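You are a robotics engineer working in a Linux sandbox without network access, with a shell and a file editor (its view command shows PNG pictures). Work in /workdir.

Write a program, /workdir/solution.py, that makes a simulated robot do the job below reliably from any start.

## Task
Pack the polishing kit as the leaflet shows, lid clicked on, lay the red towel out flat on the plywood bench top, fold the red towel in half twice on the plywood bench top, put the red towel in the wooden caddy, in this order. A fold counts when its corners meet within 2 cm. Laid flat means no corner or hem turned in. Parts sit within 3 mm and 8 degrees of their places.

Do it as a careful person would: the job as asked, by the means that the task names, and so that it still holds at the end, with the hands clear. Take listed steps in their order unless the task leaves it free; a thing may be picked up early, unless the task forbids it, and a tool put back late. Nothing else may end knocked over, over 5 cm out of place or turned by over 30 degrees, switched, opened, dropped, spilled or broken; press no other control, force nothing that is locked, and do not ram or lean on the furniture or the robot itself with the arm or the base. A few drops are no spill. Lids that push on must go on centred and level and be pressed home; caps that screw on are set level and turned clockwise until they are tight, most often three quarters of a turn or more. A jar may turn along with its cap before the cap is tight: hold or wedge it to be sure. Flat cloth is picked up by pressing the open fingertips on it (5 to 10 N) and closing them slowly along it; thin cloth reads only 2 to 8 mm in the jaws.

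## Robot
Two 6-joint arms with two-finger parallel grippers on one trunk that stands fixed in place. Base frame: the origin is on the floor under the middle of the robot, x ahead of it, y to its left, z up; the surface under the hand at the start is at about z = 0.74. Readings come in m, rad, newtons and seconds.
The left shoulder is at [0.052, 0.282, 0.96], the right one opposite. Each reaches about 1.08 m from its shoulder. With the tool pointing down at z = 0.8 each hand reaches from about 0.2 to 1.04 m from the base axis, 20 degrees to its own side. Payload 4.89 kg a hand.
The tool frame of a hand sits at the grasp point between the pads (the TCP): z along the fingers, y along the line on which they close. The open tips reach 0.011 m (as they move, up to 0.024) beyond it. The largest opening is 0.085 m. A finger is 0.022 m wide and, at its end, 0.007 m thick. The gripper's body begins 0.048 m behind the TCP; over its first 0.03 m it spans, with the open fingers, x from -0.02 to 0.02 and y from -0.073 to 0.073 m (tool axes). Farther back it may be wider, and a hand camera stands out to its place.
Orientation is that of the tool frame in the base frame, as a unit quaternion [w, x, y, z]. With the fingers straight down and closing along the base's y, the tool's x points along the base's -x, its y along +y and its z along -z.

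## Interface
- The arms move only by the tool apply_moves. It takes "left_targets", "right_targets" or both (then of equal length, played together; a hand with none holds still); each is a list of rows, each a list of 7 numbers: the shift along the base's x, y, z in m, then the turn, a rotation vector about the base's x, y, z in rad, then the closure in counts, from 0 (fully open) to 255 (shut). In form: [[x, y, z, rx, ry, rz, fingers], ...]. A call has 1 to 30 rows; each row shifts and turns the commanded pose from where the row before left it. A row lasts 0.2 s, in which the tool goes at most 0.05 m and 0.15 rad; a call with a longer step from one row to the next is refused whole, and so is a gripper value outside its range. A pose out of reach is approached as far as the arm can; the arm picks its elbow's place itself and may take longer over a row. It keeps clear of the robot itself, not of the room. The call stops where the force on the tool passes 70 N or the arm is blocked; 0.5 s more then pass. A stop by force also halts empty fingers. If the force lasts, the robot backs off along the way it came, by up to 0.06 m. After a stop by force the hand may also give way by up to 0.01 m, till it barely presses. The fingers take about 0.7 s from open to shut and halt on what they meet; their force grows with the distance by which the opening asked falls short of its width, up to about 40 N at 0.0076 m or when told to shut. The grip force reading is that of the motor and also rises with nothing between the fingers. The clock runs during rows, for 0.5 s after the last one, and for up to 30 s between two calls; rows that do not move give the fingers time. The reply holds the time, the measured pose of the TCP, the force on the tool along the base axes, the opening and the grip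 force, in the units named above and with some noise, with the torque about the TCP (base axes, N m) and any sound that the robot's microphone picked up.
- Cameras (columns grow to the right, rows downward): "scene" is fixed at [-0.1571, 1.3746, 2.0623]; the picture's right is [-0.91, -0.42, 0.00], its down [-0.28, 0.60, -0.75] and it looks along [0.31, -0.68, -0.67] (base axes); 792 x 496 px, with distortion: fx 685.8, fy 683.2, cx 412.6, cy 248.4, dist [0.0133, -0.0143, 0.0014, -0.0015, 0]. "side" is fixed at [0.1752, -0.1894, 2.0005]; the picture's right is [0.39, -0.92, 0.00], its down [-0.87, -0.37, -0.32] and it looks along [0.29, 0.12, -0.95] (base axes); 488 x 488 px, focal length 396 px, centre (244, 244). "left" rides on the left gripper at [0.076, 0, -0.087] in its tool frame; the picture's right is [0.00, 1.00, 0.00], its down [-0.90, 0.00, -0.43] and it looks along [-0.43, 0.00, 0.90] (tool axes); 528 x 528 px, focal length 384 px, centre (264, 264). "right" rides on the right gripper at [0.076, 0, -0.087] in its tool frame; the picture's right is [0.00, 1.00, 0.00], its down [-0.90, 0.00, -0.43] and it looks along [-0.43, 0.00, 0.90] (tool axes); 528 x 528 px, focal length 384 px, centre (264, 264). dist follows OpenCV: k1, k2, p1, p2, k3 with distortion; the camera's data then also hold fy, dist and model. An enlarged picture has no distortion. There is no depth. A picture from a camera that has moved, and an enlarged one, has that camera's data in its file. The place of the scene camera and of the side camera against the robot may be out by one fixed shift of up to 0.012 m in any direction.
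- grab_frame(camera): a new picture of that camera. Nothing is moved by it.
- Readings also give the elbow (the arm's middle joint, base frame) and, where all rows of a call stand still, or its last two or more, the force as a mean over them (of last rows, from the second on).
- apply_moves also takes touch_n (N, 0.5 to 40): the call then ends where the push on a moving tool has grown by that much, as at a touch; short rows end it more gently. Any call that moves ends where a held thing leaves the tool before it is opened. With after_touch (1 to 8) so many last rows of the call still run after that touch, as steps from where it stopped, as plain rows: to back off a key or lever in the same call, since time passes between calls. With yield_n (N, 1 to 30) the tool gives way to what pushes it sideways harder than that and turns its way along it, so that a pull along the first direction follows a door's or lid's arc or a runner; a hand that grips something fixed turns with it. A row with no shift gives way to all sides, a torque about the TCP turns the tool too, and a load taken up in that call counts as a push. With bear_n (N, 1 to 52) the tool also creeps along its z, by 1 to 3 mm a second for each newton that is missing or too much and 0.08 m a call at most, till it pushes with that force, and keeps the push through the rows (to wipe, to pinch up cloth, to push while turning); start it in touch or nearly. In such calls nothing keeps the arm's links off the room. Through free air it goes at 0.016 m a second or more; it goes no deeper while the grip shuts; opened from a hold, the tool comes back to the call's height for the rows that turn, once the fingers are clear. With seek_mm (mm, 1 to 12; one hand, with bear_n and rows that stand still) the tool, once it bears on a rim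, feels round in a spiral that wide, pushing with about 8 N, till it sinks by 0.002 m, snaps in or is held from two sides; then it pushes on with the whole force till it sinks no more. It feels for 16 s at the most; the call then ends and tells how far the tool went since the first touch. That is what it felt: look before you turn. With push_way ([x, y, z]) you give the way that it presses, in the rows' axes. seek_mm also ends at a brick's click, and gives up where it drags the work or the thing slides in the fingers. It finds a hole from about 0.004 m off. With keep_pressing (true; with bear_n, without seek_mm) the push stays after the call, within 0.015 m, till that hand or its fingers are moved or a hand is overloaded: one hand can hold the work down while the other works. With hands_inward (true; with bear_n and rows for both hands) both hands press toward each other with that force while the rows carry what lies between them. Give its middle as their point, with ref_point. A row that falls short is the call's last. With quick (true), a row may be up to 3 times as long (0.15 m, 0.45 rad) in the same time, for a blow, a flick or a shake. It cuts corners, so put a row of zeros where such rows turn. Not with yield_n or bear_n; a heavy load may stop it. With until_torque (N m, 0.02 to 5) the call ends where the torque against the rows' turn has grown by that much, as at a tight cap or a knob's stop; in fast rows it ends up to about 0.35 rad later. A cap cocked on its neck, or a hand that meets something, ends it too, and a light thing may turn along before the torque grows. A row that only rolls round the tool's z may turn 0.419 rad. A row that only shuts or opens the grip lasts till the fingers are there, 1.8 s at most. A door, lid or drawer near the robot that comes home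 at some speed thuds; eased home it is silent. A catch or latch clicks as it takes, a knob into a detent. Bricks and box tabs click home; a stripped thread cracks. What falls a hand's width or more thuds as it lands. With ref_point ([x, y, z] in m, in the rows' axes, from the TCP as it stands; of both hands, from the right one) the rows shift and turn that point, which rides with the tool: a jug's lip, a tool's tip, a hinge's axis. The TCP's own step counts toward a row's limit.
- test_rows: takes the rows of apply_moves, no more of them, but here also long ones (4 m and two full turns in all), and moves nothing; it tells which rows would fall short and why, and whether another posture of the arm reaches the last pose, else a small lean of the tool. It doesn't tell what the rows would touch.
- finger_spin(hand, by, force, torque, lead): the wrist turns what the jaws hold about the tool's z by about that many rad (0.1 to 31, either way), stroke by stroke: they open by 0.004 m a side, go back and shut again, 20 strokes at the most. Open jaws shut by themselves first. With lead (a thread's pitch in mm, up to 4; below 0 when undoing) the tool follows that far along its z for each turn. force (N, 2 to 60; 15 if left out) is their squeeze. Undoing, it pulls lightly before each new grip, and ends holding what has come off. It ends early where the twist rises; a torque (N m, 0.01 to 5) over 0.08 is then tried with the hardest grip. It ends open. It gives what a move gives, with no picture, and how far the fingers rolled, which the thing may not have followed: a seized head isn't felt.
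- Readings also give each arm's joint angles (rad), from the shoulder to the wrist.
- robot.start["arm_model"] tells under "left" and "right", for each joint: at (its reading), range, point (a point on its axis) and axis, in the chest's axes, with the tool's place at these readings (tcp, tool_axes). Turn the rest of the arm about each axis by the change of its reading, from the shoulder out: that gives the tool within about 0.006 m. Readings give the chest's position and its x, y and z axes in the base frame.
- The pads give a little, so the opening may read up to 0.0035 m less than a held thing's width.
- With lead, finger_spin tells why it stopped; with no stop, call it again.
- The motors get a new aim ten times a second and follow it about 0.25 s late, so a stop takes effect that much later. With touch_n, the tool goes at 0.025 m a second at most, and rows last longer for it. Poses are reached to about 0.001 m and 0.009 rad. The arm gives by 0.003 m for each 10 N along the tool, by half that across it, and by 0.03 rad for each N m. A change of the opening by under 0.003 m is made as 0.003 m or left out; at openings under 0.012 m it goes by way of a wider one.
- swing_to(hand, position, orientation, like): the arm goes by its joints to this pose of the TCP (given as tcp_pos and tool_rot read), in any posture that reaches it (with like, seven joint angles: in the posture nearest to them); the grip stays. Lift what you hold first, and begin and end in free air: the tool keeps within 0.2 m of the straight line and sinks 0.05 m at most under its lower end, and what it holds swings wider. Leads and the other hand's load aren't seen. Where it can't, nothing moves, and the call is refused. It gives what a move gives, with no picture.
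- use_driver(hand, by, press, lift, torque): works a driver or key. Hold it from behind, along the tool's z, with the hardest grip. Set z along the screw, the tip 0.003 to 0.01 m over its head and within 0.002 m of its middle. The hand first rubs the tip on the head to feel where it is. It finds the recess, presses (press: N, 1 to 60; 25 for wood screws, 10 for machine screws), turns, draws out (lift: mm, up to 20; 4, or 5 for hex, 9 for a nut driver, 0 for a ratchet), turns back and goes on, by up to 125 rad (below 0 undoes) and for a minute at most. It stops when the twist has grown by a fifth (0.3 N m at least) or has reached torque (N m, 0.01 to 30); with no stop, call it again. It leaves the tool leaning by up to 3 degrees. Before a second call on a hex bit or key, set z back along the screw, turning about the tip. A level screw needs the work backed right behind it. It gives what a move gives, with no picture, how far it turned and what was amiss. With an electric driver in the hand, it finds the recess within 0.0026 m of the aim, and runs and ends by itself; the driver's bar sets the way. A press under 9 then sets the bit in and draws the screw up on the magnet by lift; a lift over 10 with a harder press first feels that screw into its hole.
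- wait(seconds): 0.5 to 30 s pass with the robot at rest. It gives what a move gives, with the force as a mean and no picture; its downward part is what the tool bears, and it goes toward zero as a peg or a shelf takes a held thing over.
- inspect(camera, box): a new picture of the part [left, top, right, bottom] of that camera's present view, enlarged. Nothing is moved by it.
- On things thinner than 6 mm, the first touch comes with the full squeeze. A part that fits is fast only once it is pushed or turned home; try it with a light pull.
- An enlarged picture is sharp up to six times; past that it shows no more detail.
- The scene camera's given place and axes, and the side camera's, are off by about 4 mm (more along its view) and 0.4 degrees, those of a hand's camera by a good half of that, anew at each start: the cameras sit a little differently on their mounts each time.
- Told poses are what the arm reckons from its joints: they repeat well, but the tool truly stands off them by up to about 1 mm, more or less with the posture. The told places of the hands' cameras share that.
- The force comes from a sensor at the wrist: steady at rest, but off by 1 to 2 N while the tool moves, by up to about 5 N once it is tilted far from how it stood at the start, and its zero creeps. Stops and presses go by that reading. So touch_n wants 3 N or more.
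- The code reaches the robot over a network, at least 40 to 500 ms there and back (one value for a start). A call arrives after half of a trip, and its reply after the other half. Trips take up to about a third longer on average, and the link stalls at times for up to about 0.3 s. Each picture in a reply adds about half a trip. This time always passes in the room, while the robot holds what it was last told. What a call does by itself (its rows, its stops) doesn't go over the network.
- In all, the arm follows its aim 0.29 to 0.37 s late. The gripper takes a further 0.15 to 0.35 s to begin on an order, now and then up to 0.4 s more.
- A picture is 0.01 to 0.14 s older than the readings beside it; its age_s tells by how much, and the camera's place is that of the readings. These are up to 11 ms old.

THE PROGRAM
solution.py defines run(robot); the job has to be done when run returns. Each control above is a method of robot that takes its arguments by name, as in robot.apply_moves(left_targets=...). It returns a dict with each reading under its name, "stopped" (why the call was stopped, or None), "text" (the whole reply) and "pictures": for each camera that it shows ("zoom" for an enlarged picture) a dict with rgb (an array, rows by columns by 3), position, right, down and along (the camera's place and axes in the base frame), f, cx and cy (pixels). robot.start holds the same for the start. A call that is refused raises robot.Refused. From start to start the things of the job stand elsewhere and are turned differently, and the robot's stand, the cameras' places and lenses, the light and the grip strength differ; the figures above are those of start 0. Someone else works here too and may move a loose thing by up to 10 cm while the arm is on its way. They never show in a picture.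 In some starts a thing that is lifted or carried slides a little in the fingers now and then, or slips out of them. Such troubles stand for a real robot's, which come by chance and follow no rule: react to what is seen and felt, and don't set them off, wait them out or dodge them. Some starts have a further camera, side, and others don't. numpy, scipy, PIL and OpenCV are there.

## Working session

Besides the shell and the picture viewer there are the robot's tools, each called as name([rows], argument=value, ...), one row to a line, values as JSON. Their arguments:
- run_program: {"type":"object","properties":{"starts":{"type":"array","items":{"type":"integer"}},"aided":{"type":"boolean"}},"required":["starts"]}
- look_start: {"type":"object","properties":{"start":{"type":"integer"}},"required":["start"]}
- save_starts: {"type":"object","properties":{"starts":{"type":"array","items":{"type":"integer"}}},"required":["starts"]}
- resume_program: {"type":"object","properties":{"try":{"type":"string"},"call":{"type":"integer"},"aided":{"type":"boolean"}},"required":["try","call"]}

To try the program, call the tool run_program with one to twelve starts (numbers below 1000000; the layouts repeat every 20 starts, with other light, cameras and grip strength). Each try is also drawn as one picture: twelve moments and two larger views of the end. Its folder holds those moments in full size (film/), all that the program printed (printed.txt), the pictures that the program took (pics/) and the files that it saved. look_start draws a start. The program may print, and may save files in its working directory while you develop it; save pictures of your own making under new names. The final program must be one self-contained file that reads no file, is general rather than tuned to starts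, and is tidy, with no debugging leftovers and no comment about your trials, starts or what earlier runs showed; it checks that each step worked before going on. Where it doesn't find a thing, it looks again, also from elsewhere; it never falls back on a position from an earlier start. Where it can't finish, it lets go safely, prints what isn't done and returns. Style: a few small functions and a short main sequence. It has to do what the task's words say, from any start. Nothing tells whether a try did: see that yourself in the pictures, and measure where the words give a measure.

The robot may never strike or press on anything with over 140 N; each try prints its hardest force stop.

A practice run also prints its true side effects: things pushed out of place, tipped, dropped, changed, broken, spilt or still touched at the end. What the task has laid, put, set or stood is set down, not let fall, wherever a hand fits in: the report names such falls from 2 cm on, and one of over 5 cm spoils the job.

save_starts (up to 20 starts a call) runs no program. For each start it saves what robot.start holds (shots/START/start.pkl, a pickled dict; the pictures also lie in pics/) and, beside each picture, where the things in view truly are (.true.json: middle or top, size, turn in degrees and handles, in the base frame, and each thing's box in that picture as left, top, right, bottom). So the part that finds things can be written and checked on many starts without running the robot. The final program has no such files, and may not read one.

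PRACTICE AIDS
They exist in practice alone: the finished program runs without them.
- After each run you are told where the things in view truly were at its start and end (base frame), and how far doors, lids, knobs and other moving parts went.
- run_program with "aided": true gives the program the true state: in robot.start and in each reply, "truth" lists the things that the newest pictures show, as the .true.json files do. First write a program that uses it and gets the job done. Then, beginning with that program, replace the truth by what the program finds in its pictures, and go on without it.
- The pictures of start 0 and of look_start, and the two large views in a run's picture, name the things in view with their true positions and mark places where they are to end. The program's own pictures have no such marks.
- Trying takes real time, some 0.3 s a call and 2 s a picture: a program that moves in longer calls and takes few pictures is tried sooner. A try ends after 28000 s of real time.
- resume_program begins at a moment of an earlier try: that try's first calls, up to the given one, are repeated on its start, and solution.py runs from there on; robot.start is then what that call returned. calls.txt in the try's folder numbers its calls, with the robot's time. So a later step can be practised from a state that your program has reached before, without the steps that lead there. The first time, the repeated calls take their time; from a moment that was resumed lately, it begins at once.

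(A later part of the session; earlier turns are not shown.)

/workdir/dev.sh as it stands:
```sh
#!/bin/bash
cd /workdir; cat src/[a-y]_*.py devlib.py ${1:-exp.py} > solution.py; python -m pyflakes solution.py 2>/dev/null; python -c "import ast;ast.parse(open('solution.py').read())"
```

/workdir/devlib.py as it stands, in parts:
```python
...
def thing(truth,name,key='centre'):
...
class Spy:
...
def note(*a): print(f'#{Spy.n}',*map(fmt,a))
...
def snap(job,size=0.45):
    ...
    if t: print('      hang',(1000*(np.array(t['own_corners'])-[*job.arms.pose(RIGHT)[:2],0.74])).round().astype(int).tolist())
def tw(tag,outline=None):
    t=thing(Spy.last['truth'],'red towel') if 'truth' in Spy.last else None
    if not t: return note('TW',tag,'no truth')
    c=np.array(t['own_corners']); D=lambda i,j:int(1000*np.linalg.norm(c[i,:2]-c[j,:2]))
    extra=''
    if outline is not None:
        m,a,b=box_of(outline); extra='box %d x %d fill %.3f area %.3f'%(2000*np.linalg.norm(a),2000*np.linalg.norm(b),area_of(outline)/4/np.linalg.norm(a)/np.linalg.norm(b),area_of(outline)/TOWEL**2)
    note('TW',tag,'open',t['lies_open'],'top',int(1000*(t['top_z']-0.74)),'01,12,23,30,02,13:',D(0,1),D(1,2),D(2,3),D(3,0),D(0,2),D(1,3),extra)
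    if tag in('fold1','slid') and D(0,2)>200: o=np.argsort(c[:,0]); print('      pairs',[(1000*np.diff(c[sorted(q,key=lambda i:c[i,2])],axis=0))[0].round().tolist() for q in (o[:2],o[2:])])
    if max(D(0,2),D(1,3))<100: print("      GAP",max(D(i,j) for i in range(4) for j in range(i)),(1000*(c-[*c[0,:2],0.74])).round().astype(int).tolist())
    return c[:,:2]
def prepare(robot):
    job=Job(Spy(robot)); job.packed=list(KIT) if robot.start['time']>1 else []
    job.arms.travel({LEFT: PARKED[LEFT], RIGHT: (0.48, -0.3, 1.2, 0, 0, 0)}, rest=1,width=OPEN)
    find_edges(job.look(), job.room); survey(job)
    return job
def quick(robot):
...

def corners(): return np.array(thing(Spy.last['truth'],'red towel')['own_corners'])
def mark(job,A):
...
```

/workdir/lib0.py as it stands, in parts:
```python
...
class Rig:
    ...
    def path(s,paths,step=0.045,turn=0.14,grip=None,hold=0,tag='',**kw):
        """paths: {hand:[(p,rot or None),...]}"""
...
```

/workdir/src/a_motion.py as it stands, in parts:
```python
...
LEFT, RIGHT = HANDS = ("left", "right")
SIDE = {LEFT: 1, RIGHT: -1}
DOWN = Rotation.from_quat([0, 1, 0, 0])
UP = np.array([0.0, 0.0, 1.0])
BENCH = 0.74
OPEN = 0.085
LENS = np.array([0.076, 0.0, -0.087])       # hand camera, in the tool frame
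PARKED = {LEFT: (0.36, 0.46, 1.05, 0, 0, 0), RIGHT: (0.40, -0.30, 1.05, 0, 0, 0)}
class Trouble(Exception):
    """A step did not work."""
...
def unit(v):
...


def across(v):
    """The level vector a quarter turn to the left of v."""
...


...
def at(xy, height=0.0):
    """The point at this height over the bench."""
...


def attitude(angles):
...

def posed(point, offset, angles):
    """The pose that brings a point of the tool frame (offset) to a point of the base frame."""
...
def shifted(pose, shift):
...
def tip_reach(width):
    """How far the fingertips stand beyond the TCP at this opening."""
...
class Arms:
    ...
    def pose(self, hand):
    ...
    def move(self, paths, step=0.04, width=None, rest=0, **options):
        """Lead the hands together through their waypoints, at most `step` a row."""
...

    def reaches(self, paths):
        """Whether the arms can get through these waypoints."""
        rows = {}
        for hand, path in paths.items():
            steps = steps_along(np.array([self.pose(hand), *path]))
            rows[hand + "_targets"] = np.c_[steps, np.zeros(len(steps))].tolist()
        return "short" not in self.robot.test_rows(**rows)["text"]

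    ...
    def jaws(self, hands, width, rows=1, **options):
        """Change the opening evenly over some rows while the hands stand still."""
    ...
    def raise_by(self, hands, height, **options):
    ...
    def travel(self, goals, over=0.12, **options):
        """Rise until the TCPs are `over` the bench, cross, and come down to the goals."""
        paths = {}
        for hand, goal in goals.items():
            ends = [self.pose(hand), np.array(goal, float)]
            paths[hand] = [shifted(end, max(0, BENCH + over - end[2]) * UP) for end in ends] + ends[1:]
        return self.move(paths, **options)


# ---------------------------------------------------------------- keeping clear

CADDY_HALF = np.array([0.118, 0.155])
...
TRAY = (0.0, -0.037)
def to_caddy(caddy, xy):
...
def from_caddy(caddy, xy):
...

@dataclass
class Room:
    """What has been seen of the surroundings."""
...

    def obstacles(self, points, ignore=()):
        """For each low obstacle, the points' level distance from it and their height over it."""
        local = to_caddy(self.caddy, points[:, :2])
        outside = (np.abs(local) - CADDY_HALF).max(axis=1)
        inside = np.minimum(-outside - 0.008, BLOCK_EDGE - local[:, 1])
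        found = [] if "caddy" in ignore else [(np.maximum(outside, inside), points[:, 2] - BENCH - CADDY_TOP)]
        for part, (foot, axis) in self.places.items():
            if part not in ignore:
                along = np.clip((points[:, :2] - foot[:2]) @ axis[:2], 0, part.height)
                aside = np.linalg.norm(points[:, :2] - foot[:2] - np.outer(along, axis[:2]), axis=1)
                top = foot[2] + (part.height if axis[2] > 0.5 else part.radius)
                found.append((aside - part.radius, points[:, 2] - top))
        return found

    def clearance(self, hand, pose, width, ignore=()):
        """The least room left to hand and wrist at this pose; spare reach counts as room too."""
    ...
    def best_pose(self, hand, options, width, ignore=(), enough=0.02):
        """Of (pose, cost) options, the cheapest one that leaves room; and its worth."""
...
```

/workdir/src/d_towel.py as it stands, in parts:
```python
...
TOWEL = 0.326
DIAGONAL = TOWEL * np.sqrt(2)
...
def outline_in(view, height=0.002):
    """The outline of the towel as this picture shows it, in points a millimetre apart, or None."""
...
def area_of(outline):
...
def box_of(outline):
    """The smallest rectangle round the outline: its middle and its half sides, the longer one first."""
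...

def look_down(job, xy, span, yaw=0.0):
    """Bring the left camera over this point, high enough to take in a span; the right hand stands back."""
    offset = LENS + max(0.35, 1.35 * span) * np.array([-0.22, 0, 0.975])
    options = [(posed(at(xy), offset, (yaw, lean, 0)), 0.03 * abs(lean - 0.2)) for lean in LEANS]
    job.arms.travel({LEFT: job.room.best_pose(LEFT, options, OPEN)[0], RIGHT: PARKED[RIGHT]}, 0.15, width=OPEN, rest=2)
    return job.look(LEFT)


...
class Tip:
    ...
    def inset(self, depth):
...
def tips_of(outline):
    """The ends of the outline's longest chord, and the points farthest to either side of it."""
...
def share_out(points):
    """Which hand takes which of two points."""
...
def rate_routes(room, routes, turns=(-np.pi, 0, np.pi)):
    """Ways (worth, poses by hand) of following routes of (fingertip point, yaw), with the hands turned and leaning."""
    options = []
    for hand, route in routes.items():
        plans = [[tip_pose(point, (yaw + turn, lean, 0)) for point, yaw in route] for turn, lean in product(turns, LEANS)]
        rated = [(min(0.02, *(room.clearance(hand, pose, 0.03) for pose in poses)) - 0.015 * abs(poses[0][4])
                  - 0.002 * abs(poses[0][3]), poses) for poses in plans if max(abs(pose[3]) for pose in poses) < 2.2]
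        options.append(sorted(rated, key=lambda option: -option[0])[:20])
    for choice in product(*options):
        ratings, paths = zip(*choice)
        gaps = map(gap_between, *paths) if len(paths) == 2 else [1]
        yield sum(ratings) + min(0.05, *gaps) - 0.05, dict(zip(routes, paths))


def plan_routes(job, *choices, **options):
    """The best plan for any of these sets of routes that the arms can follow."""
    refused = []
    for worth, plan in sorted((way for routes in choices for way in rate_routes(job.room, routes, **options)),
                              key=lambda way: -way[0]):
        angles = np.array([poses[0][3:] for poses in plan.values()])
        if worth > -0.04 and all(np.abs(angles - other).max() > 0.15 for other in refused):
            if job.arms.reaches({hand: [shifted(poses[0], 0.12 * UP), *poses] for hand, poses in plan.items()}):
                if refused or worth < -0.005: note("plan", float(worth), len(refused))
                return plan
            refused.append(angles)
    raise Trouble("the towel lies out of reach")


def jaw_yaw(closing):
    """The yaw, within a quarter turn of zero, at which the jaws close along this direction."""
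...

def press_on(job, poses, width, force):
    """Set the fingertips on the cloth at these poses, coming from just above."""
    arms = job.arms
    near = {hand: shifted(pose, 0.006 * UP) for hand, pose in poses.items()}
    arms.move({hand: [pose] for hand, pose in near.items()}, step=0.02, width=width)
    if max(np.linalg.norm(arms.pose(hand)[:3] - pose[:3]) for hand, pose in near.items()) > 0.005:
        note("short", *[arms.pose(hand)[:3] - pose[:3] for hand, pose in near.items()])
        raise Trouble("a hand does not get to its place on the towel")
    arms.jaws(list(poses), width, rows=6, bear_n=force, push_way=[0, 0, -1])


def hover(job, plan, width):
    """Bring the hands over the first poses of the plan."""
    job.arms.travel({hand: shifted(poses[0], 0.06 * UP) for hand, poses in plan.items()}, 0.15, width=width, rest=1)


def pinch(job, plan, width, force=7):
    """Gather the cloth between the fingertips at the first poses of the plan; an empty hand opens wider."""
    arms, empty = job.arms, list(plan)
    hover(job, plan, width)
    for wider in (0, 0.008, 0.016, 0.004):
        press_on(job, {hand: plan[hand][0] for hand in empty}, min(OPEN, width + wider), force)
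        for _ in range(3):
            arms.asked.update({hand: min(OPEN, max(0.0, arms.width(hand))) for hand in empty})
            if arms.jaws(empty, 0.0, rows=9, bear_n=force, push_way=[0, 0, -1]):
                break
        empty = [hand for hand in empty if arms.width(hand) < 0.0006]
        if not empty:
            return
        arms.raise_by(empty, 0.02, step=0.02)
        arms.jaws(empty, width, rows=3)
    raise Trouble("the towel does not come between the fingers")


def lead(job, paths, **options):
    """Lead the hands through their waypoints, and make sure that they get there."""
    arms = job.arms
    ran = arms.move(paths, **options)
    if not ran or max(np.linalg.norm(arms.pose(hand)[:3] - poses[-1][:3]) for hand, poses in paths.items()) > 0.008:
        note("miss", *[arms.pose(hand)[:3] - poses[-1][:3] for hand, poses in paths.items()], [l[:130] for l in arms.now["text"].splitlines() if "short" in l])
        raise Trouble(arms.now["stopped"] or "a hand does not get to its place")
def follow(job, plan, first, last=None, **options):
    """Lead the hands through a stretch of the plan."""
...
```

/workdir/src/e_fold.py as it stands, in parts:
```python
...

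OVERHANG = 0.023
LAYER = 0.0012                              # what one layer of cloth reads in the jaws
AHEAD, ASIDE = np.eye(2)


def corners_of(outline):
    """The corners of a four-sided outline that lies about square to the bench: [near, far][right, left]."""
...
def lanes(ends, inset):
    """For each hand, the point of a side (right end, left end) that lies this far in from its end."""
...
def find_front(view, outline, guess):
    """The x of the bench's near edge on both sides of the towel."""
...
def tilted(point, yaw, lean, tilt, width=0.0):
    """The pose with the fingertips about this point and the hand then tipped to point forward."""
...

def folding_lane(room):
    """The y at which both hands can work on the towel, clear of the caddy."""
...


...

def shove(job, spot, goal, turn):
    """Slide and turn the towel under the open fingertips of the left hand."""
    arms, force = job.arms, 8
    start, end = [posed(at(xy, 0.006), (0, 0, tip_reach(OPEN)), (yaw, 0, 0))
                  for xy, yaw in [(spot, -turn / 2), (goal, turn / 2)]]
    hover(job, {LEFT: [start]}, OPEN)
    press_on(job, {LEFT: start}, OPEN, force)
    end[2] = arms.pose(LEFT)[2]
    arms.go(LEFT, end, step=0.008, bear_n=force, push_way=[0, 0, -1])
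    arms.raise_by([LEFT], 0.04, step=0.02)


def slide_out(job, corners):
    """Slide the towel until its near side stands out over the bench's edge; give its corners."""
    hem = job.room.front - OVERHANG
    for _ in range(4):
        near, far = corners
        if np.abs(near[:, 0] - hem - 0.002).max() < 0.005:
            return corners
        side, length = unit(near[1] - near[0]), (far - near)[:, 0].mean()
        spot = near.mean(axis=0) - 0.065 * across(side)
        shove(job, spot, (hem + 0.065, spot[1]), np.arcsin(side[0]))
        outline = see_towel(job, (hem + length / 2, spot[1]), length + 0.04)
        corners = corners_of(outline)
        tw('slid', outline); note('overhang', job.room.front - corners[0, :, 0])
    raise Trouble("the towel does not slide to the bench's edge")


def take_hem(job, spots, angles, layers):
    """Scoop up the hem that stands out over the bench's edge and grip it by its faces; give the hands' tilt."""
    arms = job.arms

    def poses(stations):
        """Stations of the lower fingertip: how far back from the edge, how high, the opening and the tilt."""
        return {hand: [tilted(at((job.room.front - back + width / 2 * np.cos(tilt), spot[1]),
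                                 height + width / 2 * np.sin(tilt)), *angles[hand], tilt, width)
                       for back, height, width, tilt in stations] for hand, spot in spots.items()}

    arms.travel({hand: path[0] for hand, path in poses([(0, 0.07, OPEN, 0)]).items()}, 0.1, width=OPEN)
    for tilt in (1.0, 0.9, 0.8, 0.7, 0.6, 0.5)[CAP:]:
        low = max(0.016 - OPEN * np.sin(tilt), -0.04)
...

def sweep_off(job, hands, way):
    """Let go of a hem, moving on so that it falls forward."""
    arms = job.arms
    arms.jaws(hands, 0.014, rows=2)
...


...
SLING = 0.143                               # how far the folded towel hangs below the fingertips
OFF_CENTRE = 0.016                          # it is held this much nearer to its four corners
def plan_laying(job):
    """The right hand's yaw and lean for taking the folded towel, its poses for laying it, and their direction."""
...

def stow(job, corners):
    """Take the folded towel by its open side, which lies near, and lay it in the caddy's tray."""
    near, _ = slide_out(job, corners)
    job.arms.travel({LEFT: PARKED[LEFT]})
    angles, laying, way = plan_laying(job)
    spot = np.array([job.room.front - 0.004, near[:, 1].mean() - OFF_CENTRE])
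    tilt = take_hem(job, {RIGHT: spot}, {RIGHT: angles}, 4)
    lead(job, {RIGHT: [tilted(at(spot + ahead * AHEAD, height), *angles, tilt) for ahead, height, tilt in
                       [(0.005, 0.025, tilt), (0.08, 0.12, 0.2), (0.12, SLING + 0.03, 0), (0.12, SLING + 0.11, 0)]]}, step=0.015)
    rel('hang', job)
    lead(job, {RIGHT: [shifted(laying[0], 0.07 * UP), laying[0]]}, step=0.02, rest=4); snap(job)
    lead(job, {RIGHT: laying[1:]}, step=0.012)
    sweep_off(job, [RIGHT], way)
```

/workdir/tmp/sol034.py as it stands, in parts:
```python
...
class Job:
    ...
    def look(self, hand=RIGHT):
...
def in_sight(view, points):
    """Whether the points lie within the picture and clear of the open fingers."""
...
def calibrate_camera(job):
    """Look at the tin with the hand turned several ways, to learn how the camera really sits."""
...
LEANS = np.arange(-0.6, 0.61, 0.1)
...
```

```bash
cd /workdir; cp src/d_towel.py tmp/d_towel_043.py; cp src/e_fold.py tmp/e_fold_043.py; python - <<'E'
s=open('src/a_motion.py').read()
s=s.replace('''    def reaches(self, paths):''','''    def lead(self, paths, **options):
        """Move, and make sure that the hands get there."""
        if not self.move(paths, **options) or not self.stand_at({hand: path[-1] for hand, path in paths.items()}):
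            note("miss", *[self.pose(hand)[:3] - poses[-1][:3] for hand, poses in paths.items()], [l[:130] for l in self.now["text"].splitlines() if "short" in l])
            raise Trouble(self.now["stopped"] or "a hand does not get to its place")

    def stand_at(self, poses):
        return all(np.linalg.norm(self.pose(hand)[:3] - pose[:3]) < 0.007 for hand, pose in poses.items())

    def reaches(self, paths):''')
s=s.replace('''        return self.move(paths, **options)


# ---------------------------------------------------------------- keeping''','''        return self.move(paths, **options) and self.stand_at(goals)

    def park(self, *hands):
        if not self.stand_at({hand: PARKED[hand] for hand in hands}):
            self.travel({hand: PARKED[hand] for hand in hands}, 0.15, width=OPEN)


# ---------------------------------------------------------------- keeping''')
s=s.replace('SIDE = {LEFT: 1, RIGHT: -1}\n','SIDE, OTHER = {LEFT: 1, RIGHT: -1}, {LEFT: RIGHT, RIGHT: LEFT}\n')
s=s.replace('UP = np.array([0.0, 0.0, 1.0])\n','UP = np.array([0.0, 0.0, 1.0])\nAHEAD, ASIDE = np.eye(2)\n')
open('src/a_motion.py','w').write(s)

s=open('src/d_towel.py').read()
a=s.index('def look_down'); b=s.index('@dataclass\nclass Tip')
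s=s[:a]+'''def look_down(job, hand, xy, span):
    """Bring this hand's camera over the point, high enough to take in a span; the other hand stands back."""
    offset = LENS + max(0.35, 1.45 * span) * np.array([-0.22, 0, 0.975])
    options = [(posed(at(xy), offset, (yaw, lean, 0)), 0.03 * abs(lean - 0.2) + 0.002 * abs(yaw))
               for yaw, lean in product((-0.5, 0, 0.5), LEANS)]
    job.arms.park(OTHER[hand])
    if not job.arms.travel({hand: job.room.best_pose(hand, options, OPEN)[0]}, 0.15, width=OPEN, rest=2): note('look short')
    return job.look(hand)


def see_towel(job, hand, near, span):
    """The whole outline of the towel, which is first looked for near this point, and the view of it."""
    for y in (0.2, -0.1, 0.4, 0.1, 0.2):
        view = look_down(job, hand, near, span)
        outline = outline_in(view)
        if outline is not None and in_sight(view, np.c_[outline, [BENCH] * len(outline)]).all():
            return outline, view
        near, span = (job.room.front + 0.2, y) if outline is None else box_of(outline)[0], min(1.25 * span, 0.6)
    raise Trouble("cannot see the whole towel")


'''+s[b:]
a=s.index('def press_on'); 
s=s[:a]+'''def press_on(job, poses, width, force):
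    """Set the fingertips on the cloth at these poses."""
    arms = job.arms
    arms.travel({hand: shifted(pose, 0.05 * UP) for hand, pose in poses.items()}, 0.12, width=width, rest=1)
    arms.lead({hand: [shifted(pose, 0.006 * UP)] for hand, pose in poses.items()}, step=0.02)
    arms.jaws(list(poses), width, rows=6, bear_n=force, push_way=[0, 0, -1])


def drag(job, plan, width, force):
    """Slide the cloth under the fingertips from the first poses of the plan to the second."""
    arms = job.arms
    press_on(job, {hand: poses[0] for hand, poses in plan.items()}, width, force)
    arms.move({hand: [np.r_[poses[1][:2], arms.pose(hand)[2], poses[1][3:]]] for hand, poses in plan.items()},
              step=0.009, bear_n=force, push_way=[0, 0, -1])
    for _ in range(2):
        if arms.raise_by(list(plan), 0.04, step=0.02):
            break


def pinch(job, poses, width):
    """Gather the cloth between the fingertips at these poses; a hand that stays empty opens wider."""
    arms, empty, force = job.arms, list(poses), 7
    for wider in (0, 0.008, 0.016, 0.004):
        press_on(job, {hand: poses[hand] for hand in empty}, width + wider, force)
        for _ in range(3):
            arms.asked.update({hand: min(OPEN, max(0.0, arms.width(hand))) for hand in empty})
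            if arms.jaws(empty, 0.0, rows=9, bear_n=force, push_way=[0, 0, -1]):
                break
        empty = [hand for hand in empty if arms.width(hand) < 0.0006]
        if not empty:
            return
    raise Trouble("the towel does not come between the fingers")


def release(job, width=0.04):
    """Open both hands and lift them off the cloth."""
    job.arms.jaws(HANDS, width, rows=4)
    job.arms.move({hand: [shifted(job.arms.pose(hand), height * UP) for height in (0.01, 0.02, 0.05)] for hand in HANDS},
                  step=0.02)


def tent(job, ends):
    """Lift the towel by two opposite corners, so that the other two fall out, and set it down again."""
    spots = share_out([tip.inset(0.035) for tip in ends])
    yaw = jaw_yaw(across(spots[LEFT] - spots[RIGHT]))
    plan = plan_routes(job, {hand: [(at(spot, z), yaw) for z in (0, 0.14, 0.005)] for hand, spot in spots.items()})
    pinch(job, {hand: poses[0] for hand, poses in plan.items()}, 0.04)
    for stage in (1, 2):
        job.arms.move({hand: [poses[stage]] for hand, poses in plan.items()}, step=0.02)
    release(job)


def smooth(job, tips, way):
    """Draw two opposite corners apart under the fingertips, to where they lie when the towel is ready for folding."""
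    spots = share_out([tip.inset(0.03) for tip in tips])
    reach = (DIAGONAL / 2 - 0.03) * unit([np.sign(way[0] * way[1]) or 1, 1])
    reach *= np.sign(reach @ (spots[LEFT] - spots[RIGHT]))
    routes = {hand: [(at(spot), 0), (at(job.room.home() + SIDE[hand] * reach), 0)] for hand, spot in spots.items()}
    drag(job, plan_routes(job, routes, turns=np.arange(-1.6, 1.7, 0.4)), 0.0, 4)


def spread(job):
    """Open the towel out and smooth it until it lies as a full square."""
    middle = job.room.front + 0.21, 0.2
    for _ in range(10):
        outline, _ = see_towel(job, LEFT, middle, DIAGONAL)
        (ends, sides), middle = tips_of(outline), box_of(outline)[0]
        chord, sharp = ends[1].point - ends[0].point, max(tip.angle for tip in sides) < 1.85
        tw('spread', outline)
        if sharp and area_of(outline) > 0.945 * TOWEL ** 2:
            return
        if sharp:
            smooth(job, sides, across(chord))
        elif np.linalg.norm(chord) > DIAGONAL - 0.025:
            tent(job, ends)
        else:
            smooth(job, ends, chord)
    raise Trouble("the towel does not lie flat")


'''
s=s.replace('''def plan_routes(job, *choices, **options):
    """The best plan for any of these sets of routes that the arms can follow."""
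    refused = []
    for worth, plan in sorted((way for routes in choices for way in rate_routes(job.room, routes, **options)),
                              key=lambda way: -way[0]):''','''def plan_routes(job, routes, **options):
    """The best poses for these routes that the arms can follow."""
    refused = []
    for worth, plan in sorted(rate_routes(job.room, routes, **options), key=lambda way: -way[0]):''')
s=s.replace('''        gaps = map(gap_between, *paths) if len(paths) == 2 else [1]
        yield sum(ratings) + min(0.05, *gaps) - 0.05, dict(zip(routes, paths))''','''        yield sum(ratings) + min(0.05, *map(gap_between, *paths)) - 0.05, dict(zip(routes, paths))''')
open('src/d_towel.py','w').write(s)

s=open('src/a_motion.py').read()
s=s.replace('''    def obstacles(self, points''','''    def home(self):
        """Where the flat towel's middle is in good reach of both hands and clear of the caddy."""
        corners = from_caddy(self.caddy, CADDY_HALF * list(product((-1, 1), repeat=2)))
        return np.array([self.front + 0.2, max(0.04, corners[:, 1].max() + 0.2, HOMEY)])

    def obstacles(self, points''')
open('src/a_motion.py','w').write(s)

s=open('src/e_fold.py').read()
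s=s.replace('OVERHANG = 0.023','OVERHANG = 0.022').replace("AHEAD, ASIDE = np.eye(2)\n","")
a=s.index('def folding_lane'); b=s.index('def sweep_off')
s=s[:a]+'''def shove(job, spot, goal, turn):
    """Slide and turn the towel under the open fingertips of the right hand."""
    drag(job, {RIGHT: [posed(at(xy, 0.004), (0, 0, tip_reach(OPEN)), (yaw, 0, 0))
                       for xy, yaw in [(spot, -turn / 2), (goal, turn / 2)]]}, OPEN, 8)


def slide_out(job, corners, length):
    """Slide the towel until its near side stands out over the bench's edge; give its corners.

    That side droops, so its place is reckoned from the far one.
    """
    hem = job.room.front - OVERHANG
    for _ in range(3):
        near, far = corners
        side = unit(far[1] - far[0])
        spot = near.mean(axis=0) - 0.065 * across(side)
        spot[0] = far[:, 0].mean() - (length - 0.065) * side[1]
        shove(job, spot, (hem + 0.065, job.room.home()[1]), np.arcsin(side[0]))
        outline, _ = see_towel(job, RIGHT, (hem + length / 2, job.room.home()[1]), length + 0.03)
        corners = corners_of(outline)
        tw('slid', outline); note('overhang', job.room.front + length - corners[1, :, 0], 'true', job.true_front - np.sort(true_corners()[:, 0]))
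        if np.abs(corners[1, :, 0] - length - hem).max() < 0.004:
            return corners
    raise Trouble("the towel does not slide to the bench's edge")


def scoop(room, y, angles, tilt):
    """Poses and openings that bring one finger under the hem that stands out at this y, and then shut on it."""
    low = max(0.016 - OPEN * np.sin(tilt), -0.04)
    stations = [(0, 0.07, OPEN, 0), (0.033, 0.03, OPEN, tilt), (0.033, low, OPEN, tilt), (0.005, low, OPEN, tilt),
                (0.011, -0.013, 0.06, tilt), (0.005, 0.004, 0.03, tilt), (0.004, 0.004, 0.012, tilt), (0.004, 0.004, 0, tilt)]
    return [tilted(at((room.front - back + width / 2 * np.cos(tip), y), height + width / 2 * np.sin(tip)), *angles, tip, width)
            for back, height, width, tip in stations]


def take_hem(job, paths, layers):
    """Scoop up the hem and grip it by its faces."""
    arms = job.arms
    arms.travel({hand: poses[0] for hand, poses in paths.items()}, 0.1, width=OPEN)
    arms.lead({hand: poses[1:4] for hand, poses in paths.items()}, step=0.015, rest=1)
    for stage, width in enumerate((0.06, 0.03, 0.012, 0), 4):
        for _ in range(3):
            if arms.move({hand: [poses[stage]] for hand, poses in paths.items()}, step=0.006, width=width):
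                break
    rel('shut', job)
    if not all(0.5 * layers * LAYER < arms.width(hand) < layers * LAYER + 0.0025 for hand in paths):
        arms.jaws(list(paths), 0.03, rows=2)
        arms.move({hand: poses[1::-1] for hand, poses in paths.items()}, step=0.012)
        raise Trouble("the hem does not lie flat between the fingers")


def arc(start, goal, angles, tilt, back):
    """Poses that carry the hem, which is held at the start, over to the goal; the hand tips from `tilt` to `back`."""
    held = TOWEL - np.linalg.norm(goal - start)
    way, top = goal - (held + 0.006) * AHEAD - start, TOWEL / 2 - held - 0.028
    return [tilted(at(start + share * way, 0.014 + height * top), *angles, tip) for share, height, tip in
            [(0.02, 0.1, tilt), (0.4, 0.92, 0.2), (0.5, 1, 0), (0.6, 0.92, 0), (0.82, 0.42, back), (0.96, 0.1, back), (1, 0, back)]]


def plan_fold(job, corners):
    """For each hand, the poses that take up its near corner and those that lay it on the far one."""
    room, goals = job.room, lanes(corners[1], 0.02)
    starts = {hand: np.array([room.front - 0.004, spot[1]]) for hand, spot in lanes(corners[0], 0.02).items()}
    wide = starts[LEFT][1] - starts[RIGHT][1] > 0.2
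    for back, tilt, leans in product((-0.3, 0), TILTS, [(0, 0), (0.3, 0)] if wide else [(-0.3, -0.3), (-0.1, -0.5)]):
        angles = {hand: (-SIDE[hand] * np.pi / 2, lean) for hand, lean in zip(HANDS, leans)}
        taking = {hand: scoop(room, starts[hand][1], angles[hand], tilt) for hand in HANDS}
        laying = {hand: arc(starts[hand], goals[hand], angles[hand], tilt, back) for hand in HANDS}
        if (min(room.clearance(hand, pose, 0.02) for hand in HANDS for pose in laying[hand]) > 0
                and job.arms.reaches({hand: taking[hand] + laying[hand] for hand in HANDS})):
            note('fold', back, tilt, leans)
            return taking, laying
    raise Trouble("the towel lies out of reach")


def fold(job, corners, layers):
    """Carry the towel's near side over onto the far one."""
    corners = slide_out(job, corners, TOWEL)
    job.arms.park(RIGHT); mark(job)
    taking, laying = plan_fold(job, corners)
    take_hem(job, taking, layers)
    job.arms.lead(laying, step=0.012, rest=1)
    rel('down', job)
    sweep_off(job, HANDS, AHEAD)
    job.arms.park(*HANDS)


'''+s[b:]
a=s.index('def stow(')
s=s[:a]+'''def stow(job, corners):
    """Take the folded towel by its open side, which lies near, and lay it in the caddy's tray."""
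    arms, room = job.arms, job.room
    near, _ = slide_out(job, corners, TOWEL / 2 - 0.002); mark(job)
    angles, laying, way = plan_laying(job)
    spot = np.array([room.front - 0.004, near[:, 1].mean() - OFF_CENTRE])
    tilt = next((tilt for tilt in TILTS if arms.reaches({RIGHT: scoop(room, spot[1], angles, tilt)})), TILTS[-1])
    take_hem(job, {RIGHT: scoop(room, spot[1], angles, tilt)}, 4)
    arms.lead({RIGHT: [tilted(at(spot + ahead * AHEAD, height), *angles, tip) for ahead, height, tip in
                       [(0.005, 0.025, tilt), (0.08, 0.12, 0.2), (0.12, SLING + 0.03, 0), (0.12, SLING + 0.11, 0)]]}, step=0.015)
    rel('hang %.1f' % tilt, job)
    arms.lead({RIGHT: [shifted(laying[0], 0.07 * UP), laying[0]]}, step=0.02, rest=4); snap(job)
    arms.lead({RIGHT: laying[1:]}, step=0.012)
    sweep_off(job, [RIGHT], way)
'''
s=s.replace("LAYER = 0.0012 ","TILTS = (1.0, 0.9, 0.8, 0.7, 0.6, 0.5)\nLAYER = 0.0012 ")
open('src/e_fold.py','w').write(s)

s=open('devlib.py').read()
a=s.index('def corners()')
s=s[:a]+'''HOMEY=0
def true_corners():
    t=thing(Spy.last['truth'],'red towel') if 'truth' in Spy.last else None
    return np.array(t['own_corners']) if t else np.zeros((4,3))
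def mark(job):
    job.robot.grab_frame(camera='scene'); c=true_corners(); o=np.argsort(c[:,0]); job.ref=(c,sorted(o[:2],key=lambda i:c[i,1])+sorted(o[2:],key=lambda i:c[i,1]))
def rel(tag,job):
    h=RIGHT; job.robot.inspect(camera=h,box=[114,200,414,500]); p=job.arms.pose(h); p=p[:3]+attitude(p[3:]).apply([0,0,0.024]); c0,o=job.ref; c=true_corners(); d=(c-[*p[:2],0.74])[o]*1000
    I=lambda v:np.round(v).astype(int)
    print('   ',tag,'w',round(job.arms.width(LEFT)*1000,1),round(job.arms.width(RIGHT)*1000,1),'x',I(d[:,0]),'y',I(d[:,1]),'z',I(d[:,2]),'far moved',I(1000*(c-c0)[o[2:],:2]).tolist())
'''
a=s.index('def tw('); b=s.index('def prepare')
s=s[:a]+'''def tw(tag,outline=None):
    t=thing(Spy.last['truth'],'red towel') if 'truth' in Spy.last else None
    extra=''
    if outline is not None:
        m,a,b=box_of(outline); extra='box %dx%d fill %.3f area %.3f'%(2000*np.linalg.norm(a),2000*np.linalg.norm(b),area_of(outline)/4/np.linalg.norm(a)/np.linalg.norm(b),area_of(outline)/TOWEL**2)
    if not t: return note(tag,extra)
    c=np.array(t['own_corners']); D=lambda i,j:int(1000*np.linalg.norm(c[i,:2]-c[j,:2])); I=lambda v:np.round(1000*v).astype(int).tolist()
    pairs=[(i,j) for i in range(4) for j in range(i) if D(i,j)<120]
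    if len(pairs)>2: o=np.argsort(c[:,2]); extra+=' GAP %d %s'%(max(D(i,j) for i in range(4) for j in range(i)),I((c[o[1:]]-c[o[0]])[:,:2]))
    elif pairs: extra+=' GAP %d %s'%(max(D(*p) for p in pairs),[I(np.diff(c[sorted(p,key=lambda i:c[i,2])],axis=0)[0,:2]) for p in pairs])
    else: extra+=' diag %d %d'%(D(0,2),D(1,3))
    note(tag,'open',t['lies_open'],'top',int(1000*(t['top_z']-0.74)),extra)
'''+s[b:]
open('devlib.py','w').write(s)
E
cat > exp.py <<'E'
def again(job,step,near,span,*a):
    for k in range(3):
        outline,view=see_towel(job,RIGHT,near,span)
        if k==0: tw('before',outline)
        try: return step(job,corners_of(outline),*a)
        except Trouble as t:
            print('Trying again:',t); near=box_of(outline)[0]; job.arms.park(*HANDS)
def towel(job):
    room=job.room; spread(job); home=room.home()
    outline,view=see_towel(job,RIGHT,home,0.36)
    room.front=find_front(view,outline,room.front); note('front',np.array([room.front-job.true_front]))
    again(job,fold,home,0.36,1)
    outline,_=see_towel(job,RIGHT,home+[0.02,0],0.34); tw('FOLD1',outline)
    shove(job,box_of(outline)[0],home,np.pi/2)
    again(job,fold,home,0.36,2)
    outline,_=see_towel(job,RIGHT,home+[0.02,0],0.2); tw('FOLD2',outline)
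    middle=box_of(outline)[0]; shove(job,middle,middle,np.pi)
    again(job,stow,middle,0.2)
    view=look_down(job,RIGHT,from_caddy(room.caddy,TRAY),0.24)
    tw('TRAY',outline_in(view,0.008)); print(to_caddy(room.caddy,true_corners()[:,:2].mean(axis=0)).round(3).tolist())
def run(robot):
    global HOMEY
    job=quick(robot); room=job.room; job.true_front=room.front; job.packed=[]
    job.arms.park(LEFT); calibrate_camera(job)
    HOMEY=max(p[0][1] for p in room.places.values())+0.22
    towel(job)
E
./dev.sh
```

```text
(no output)
```

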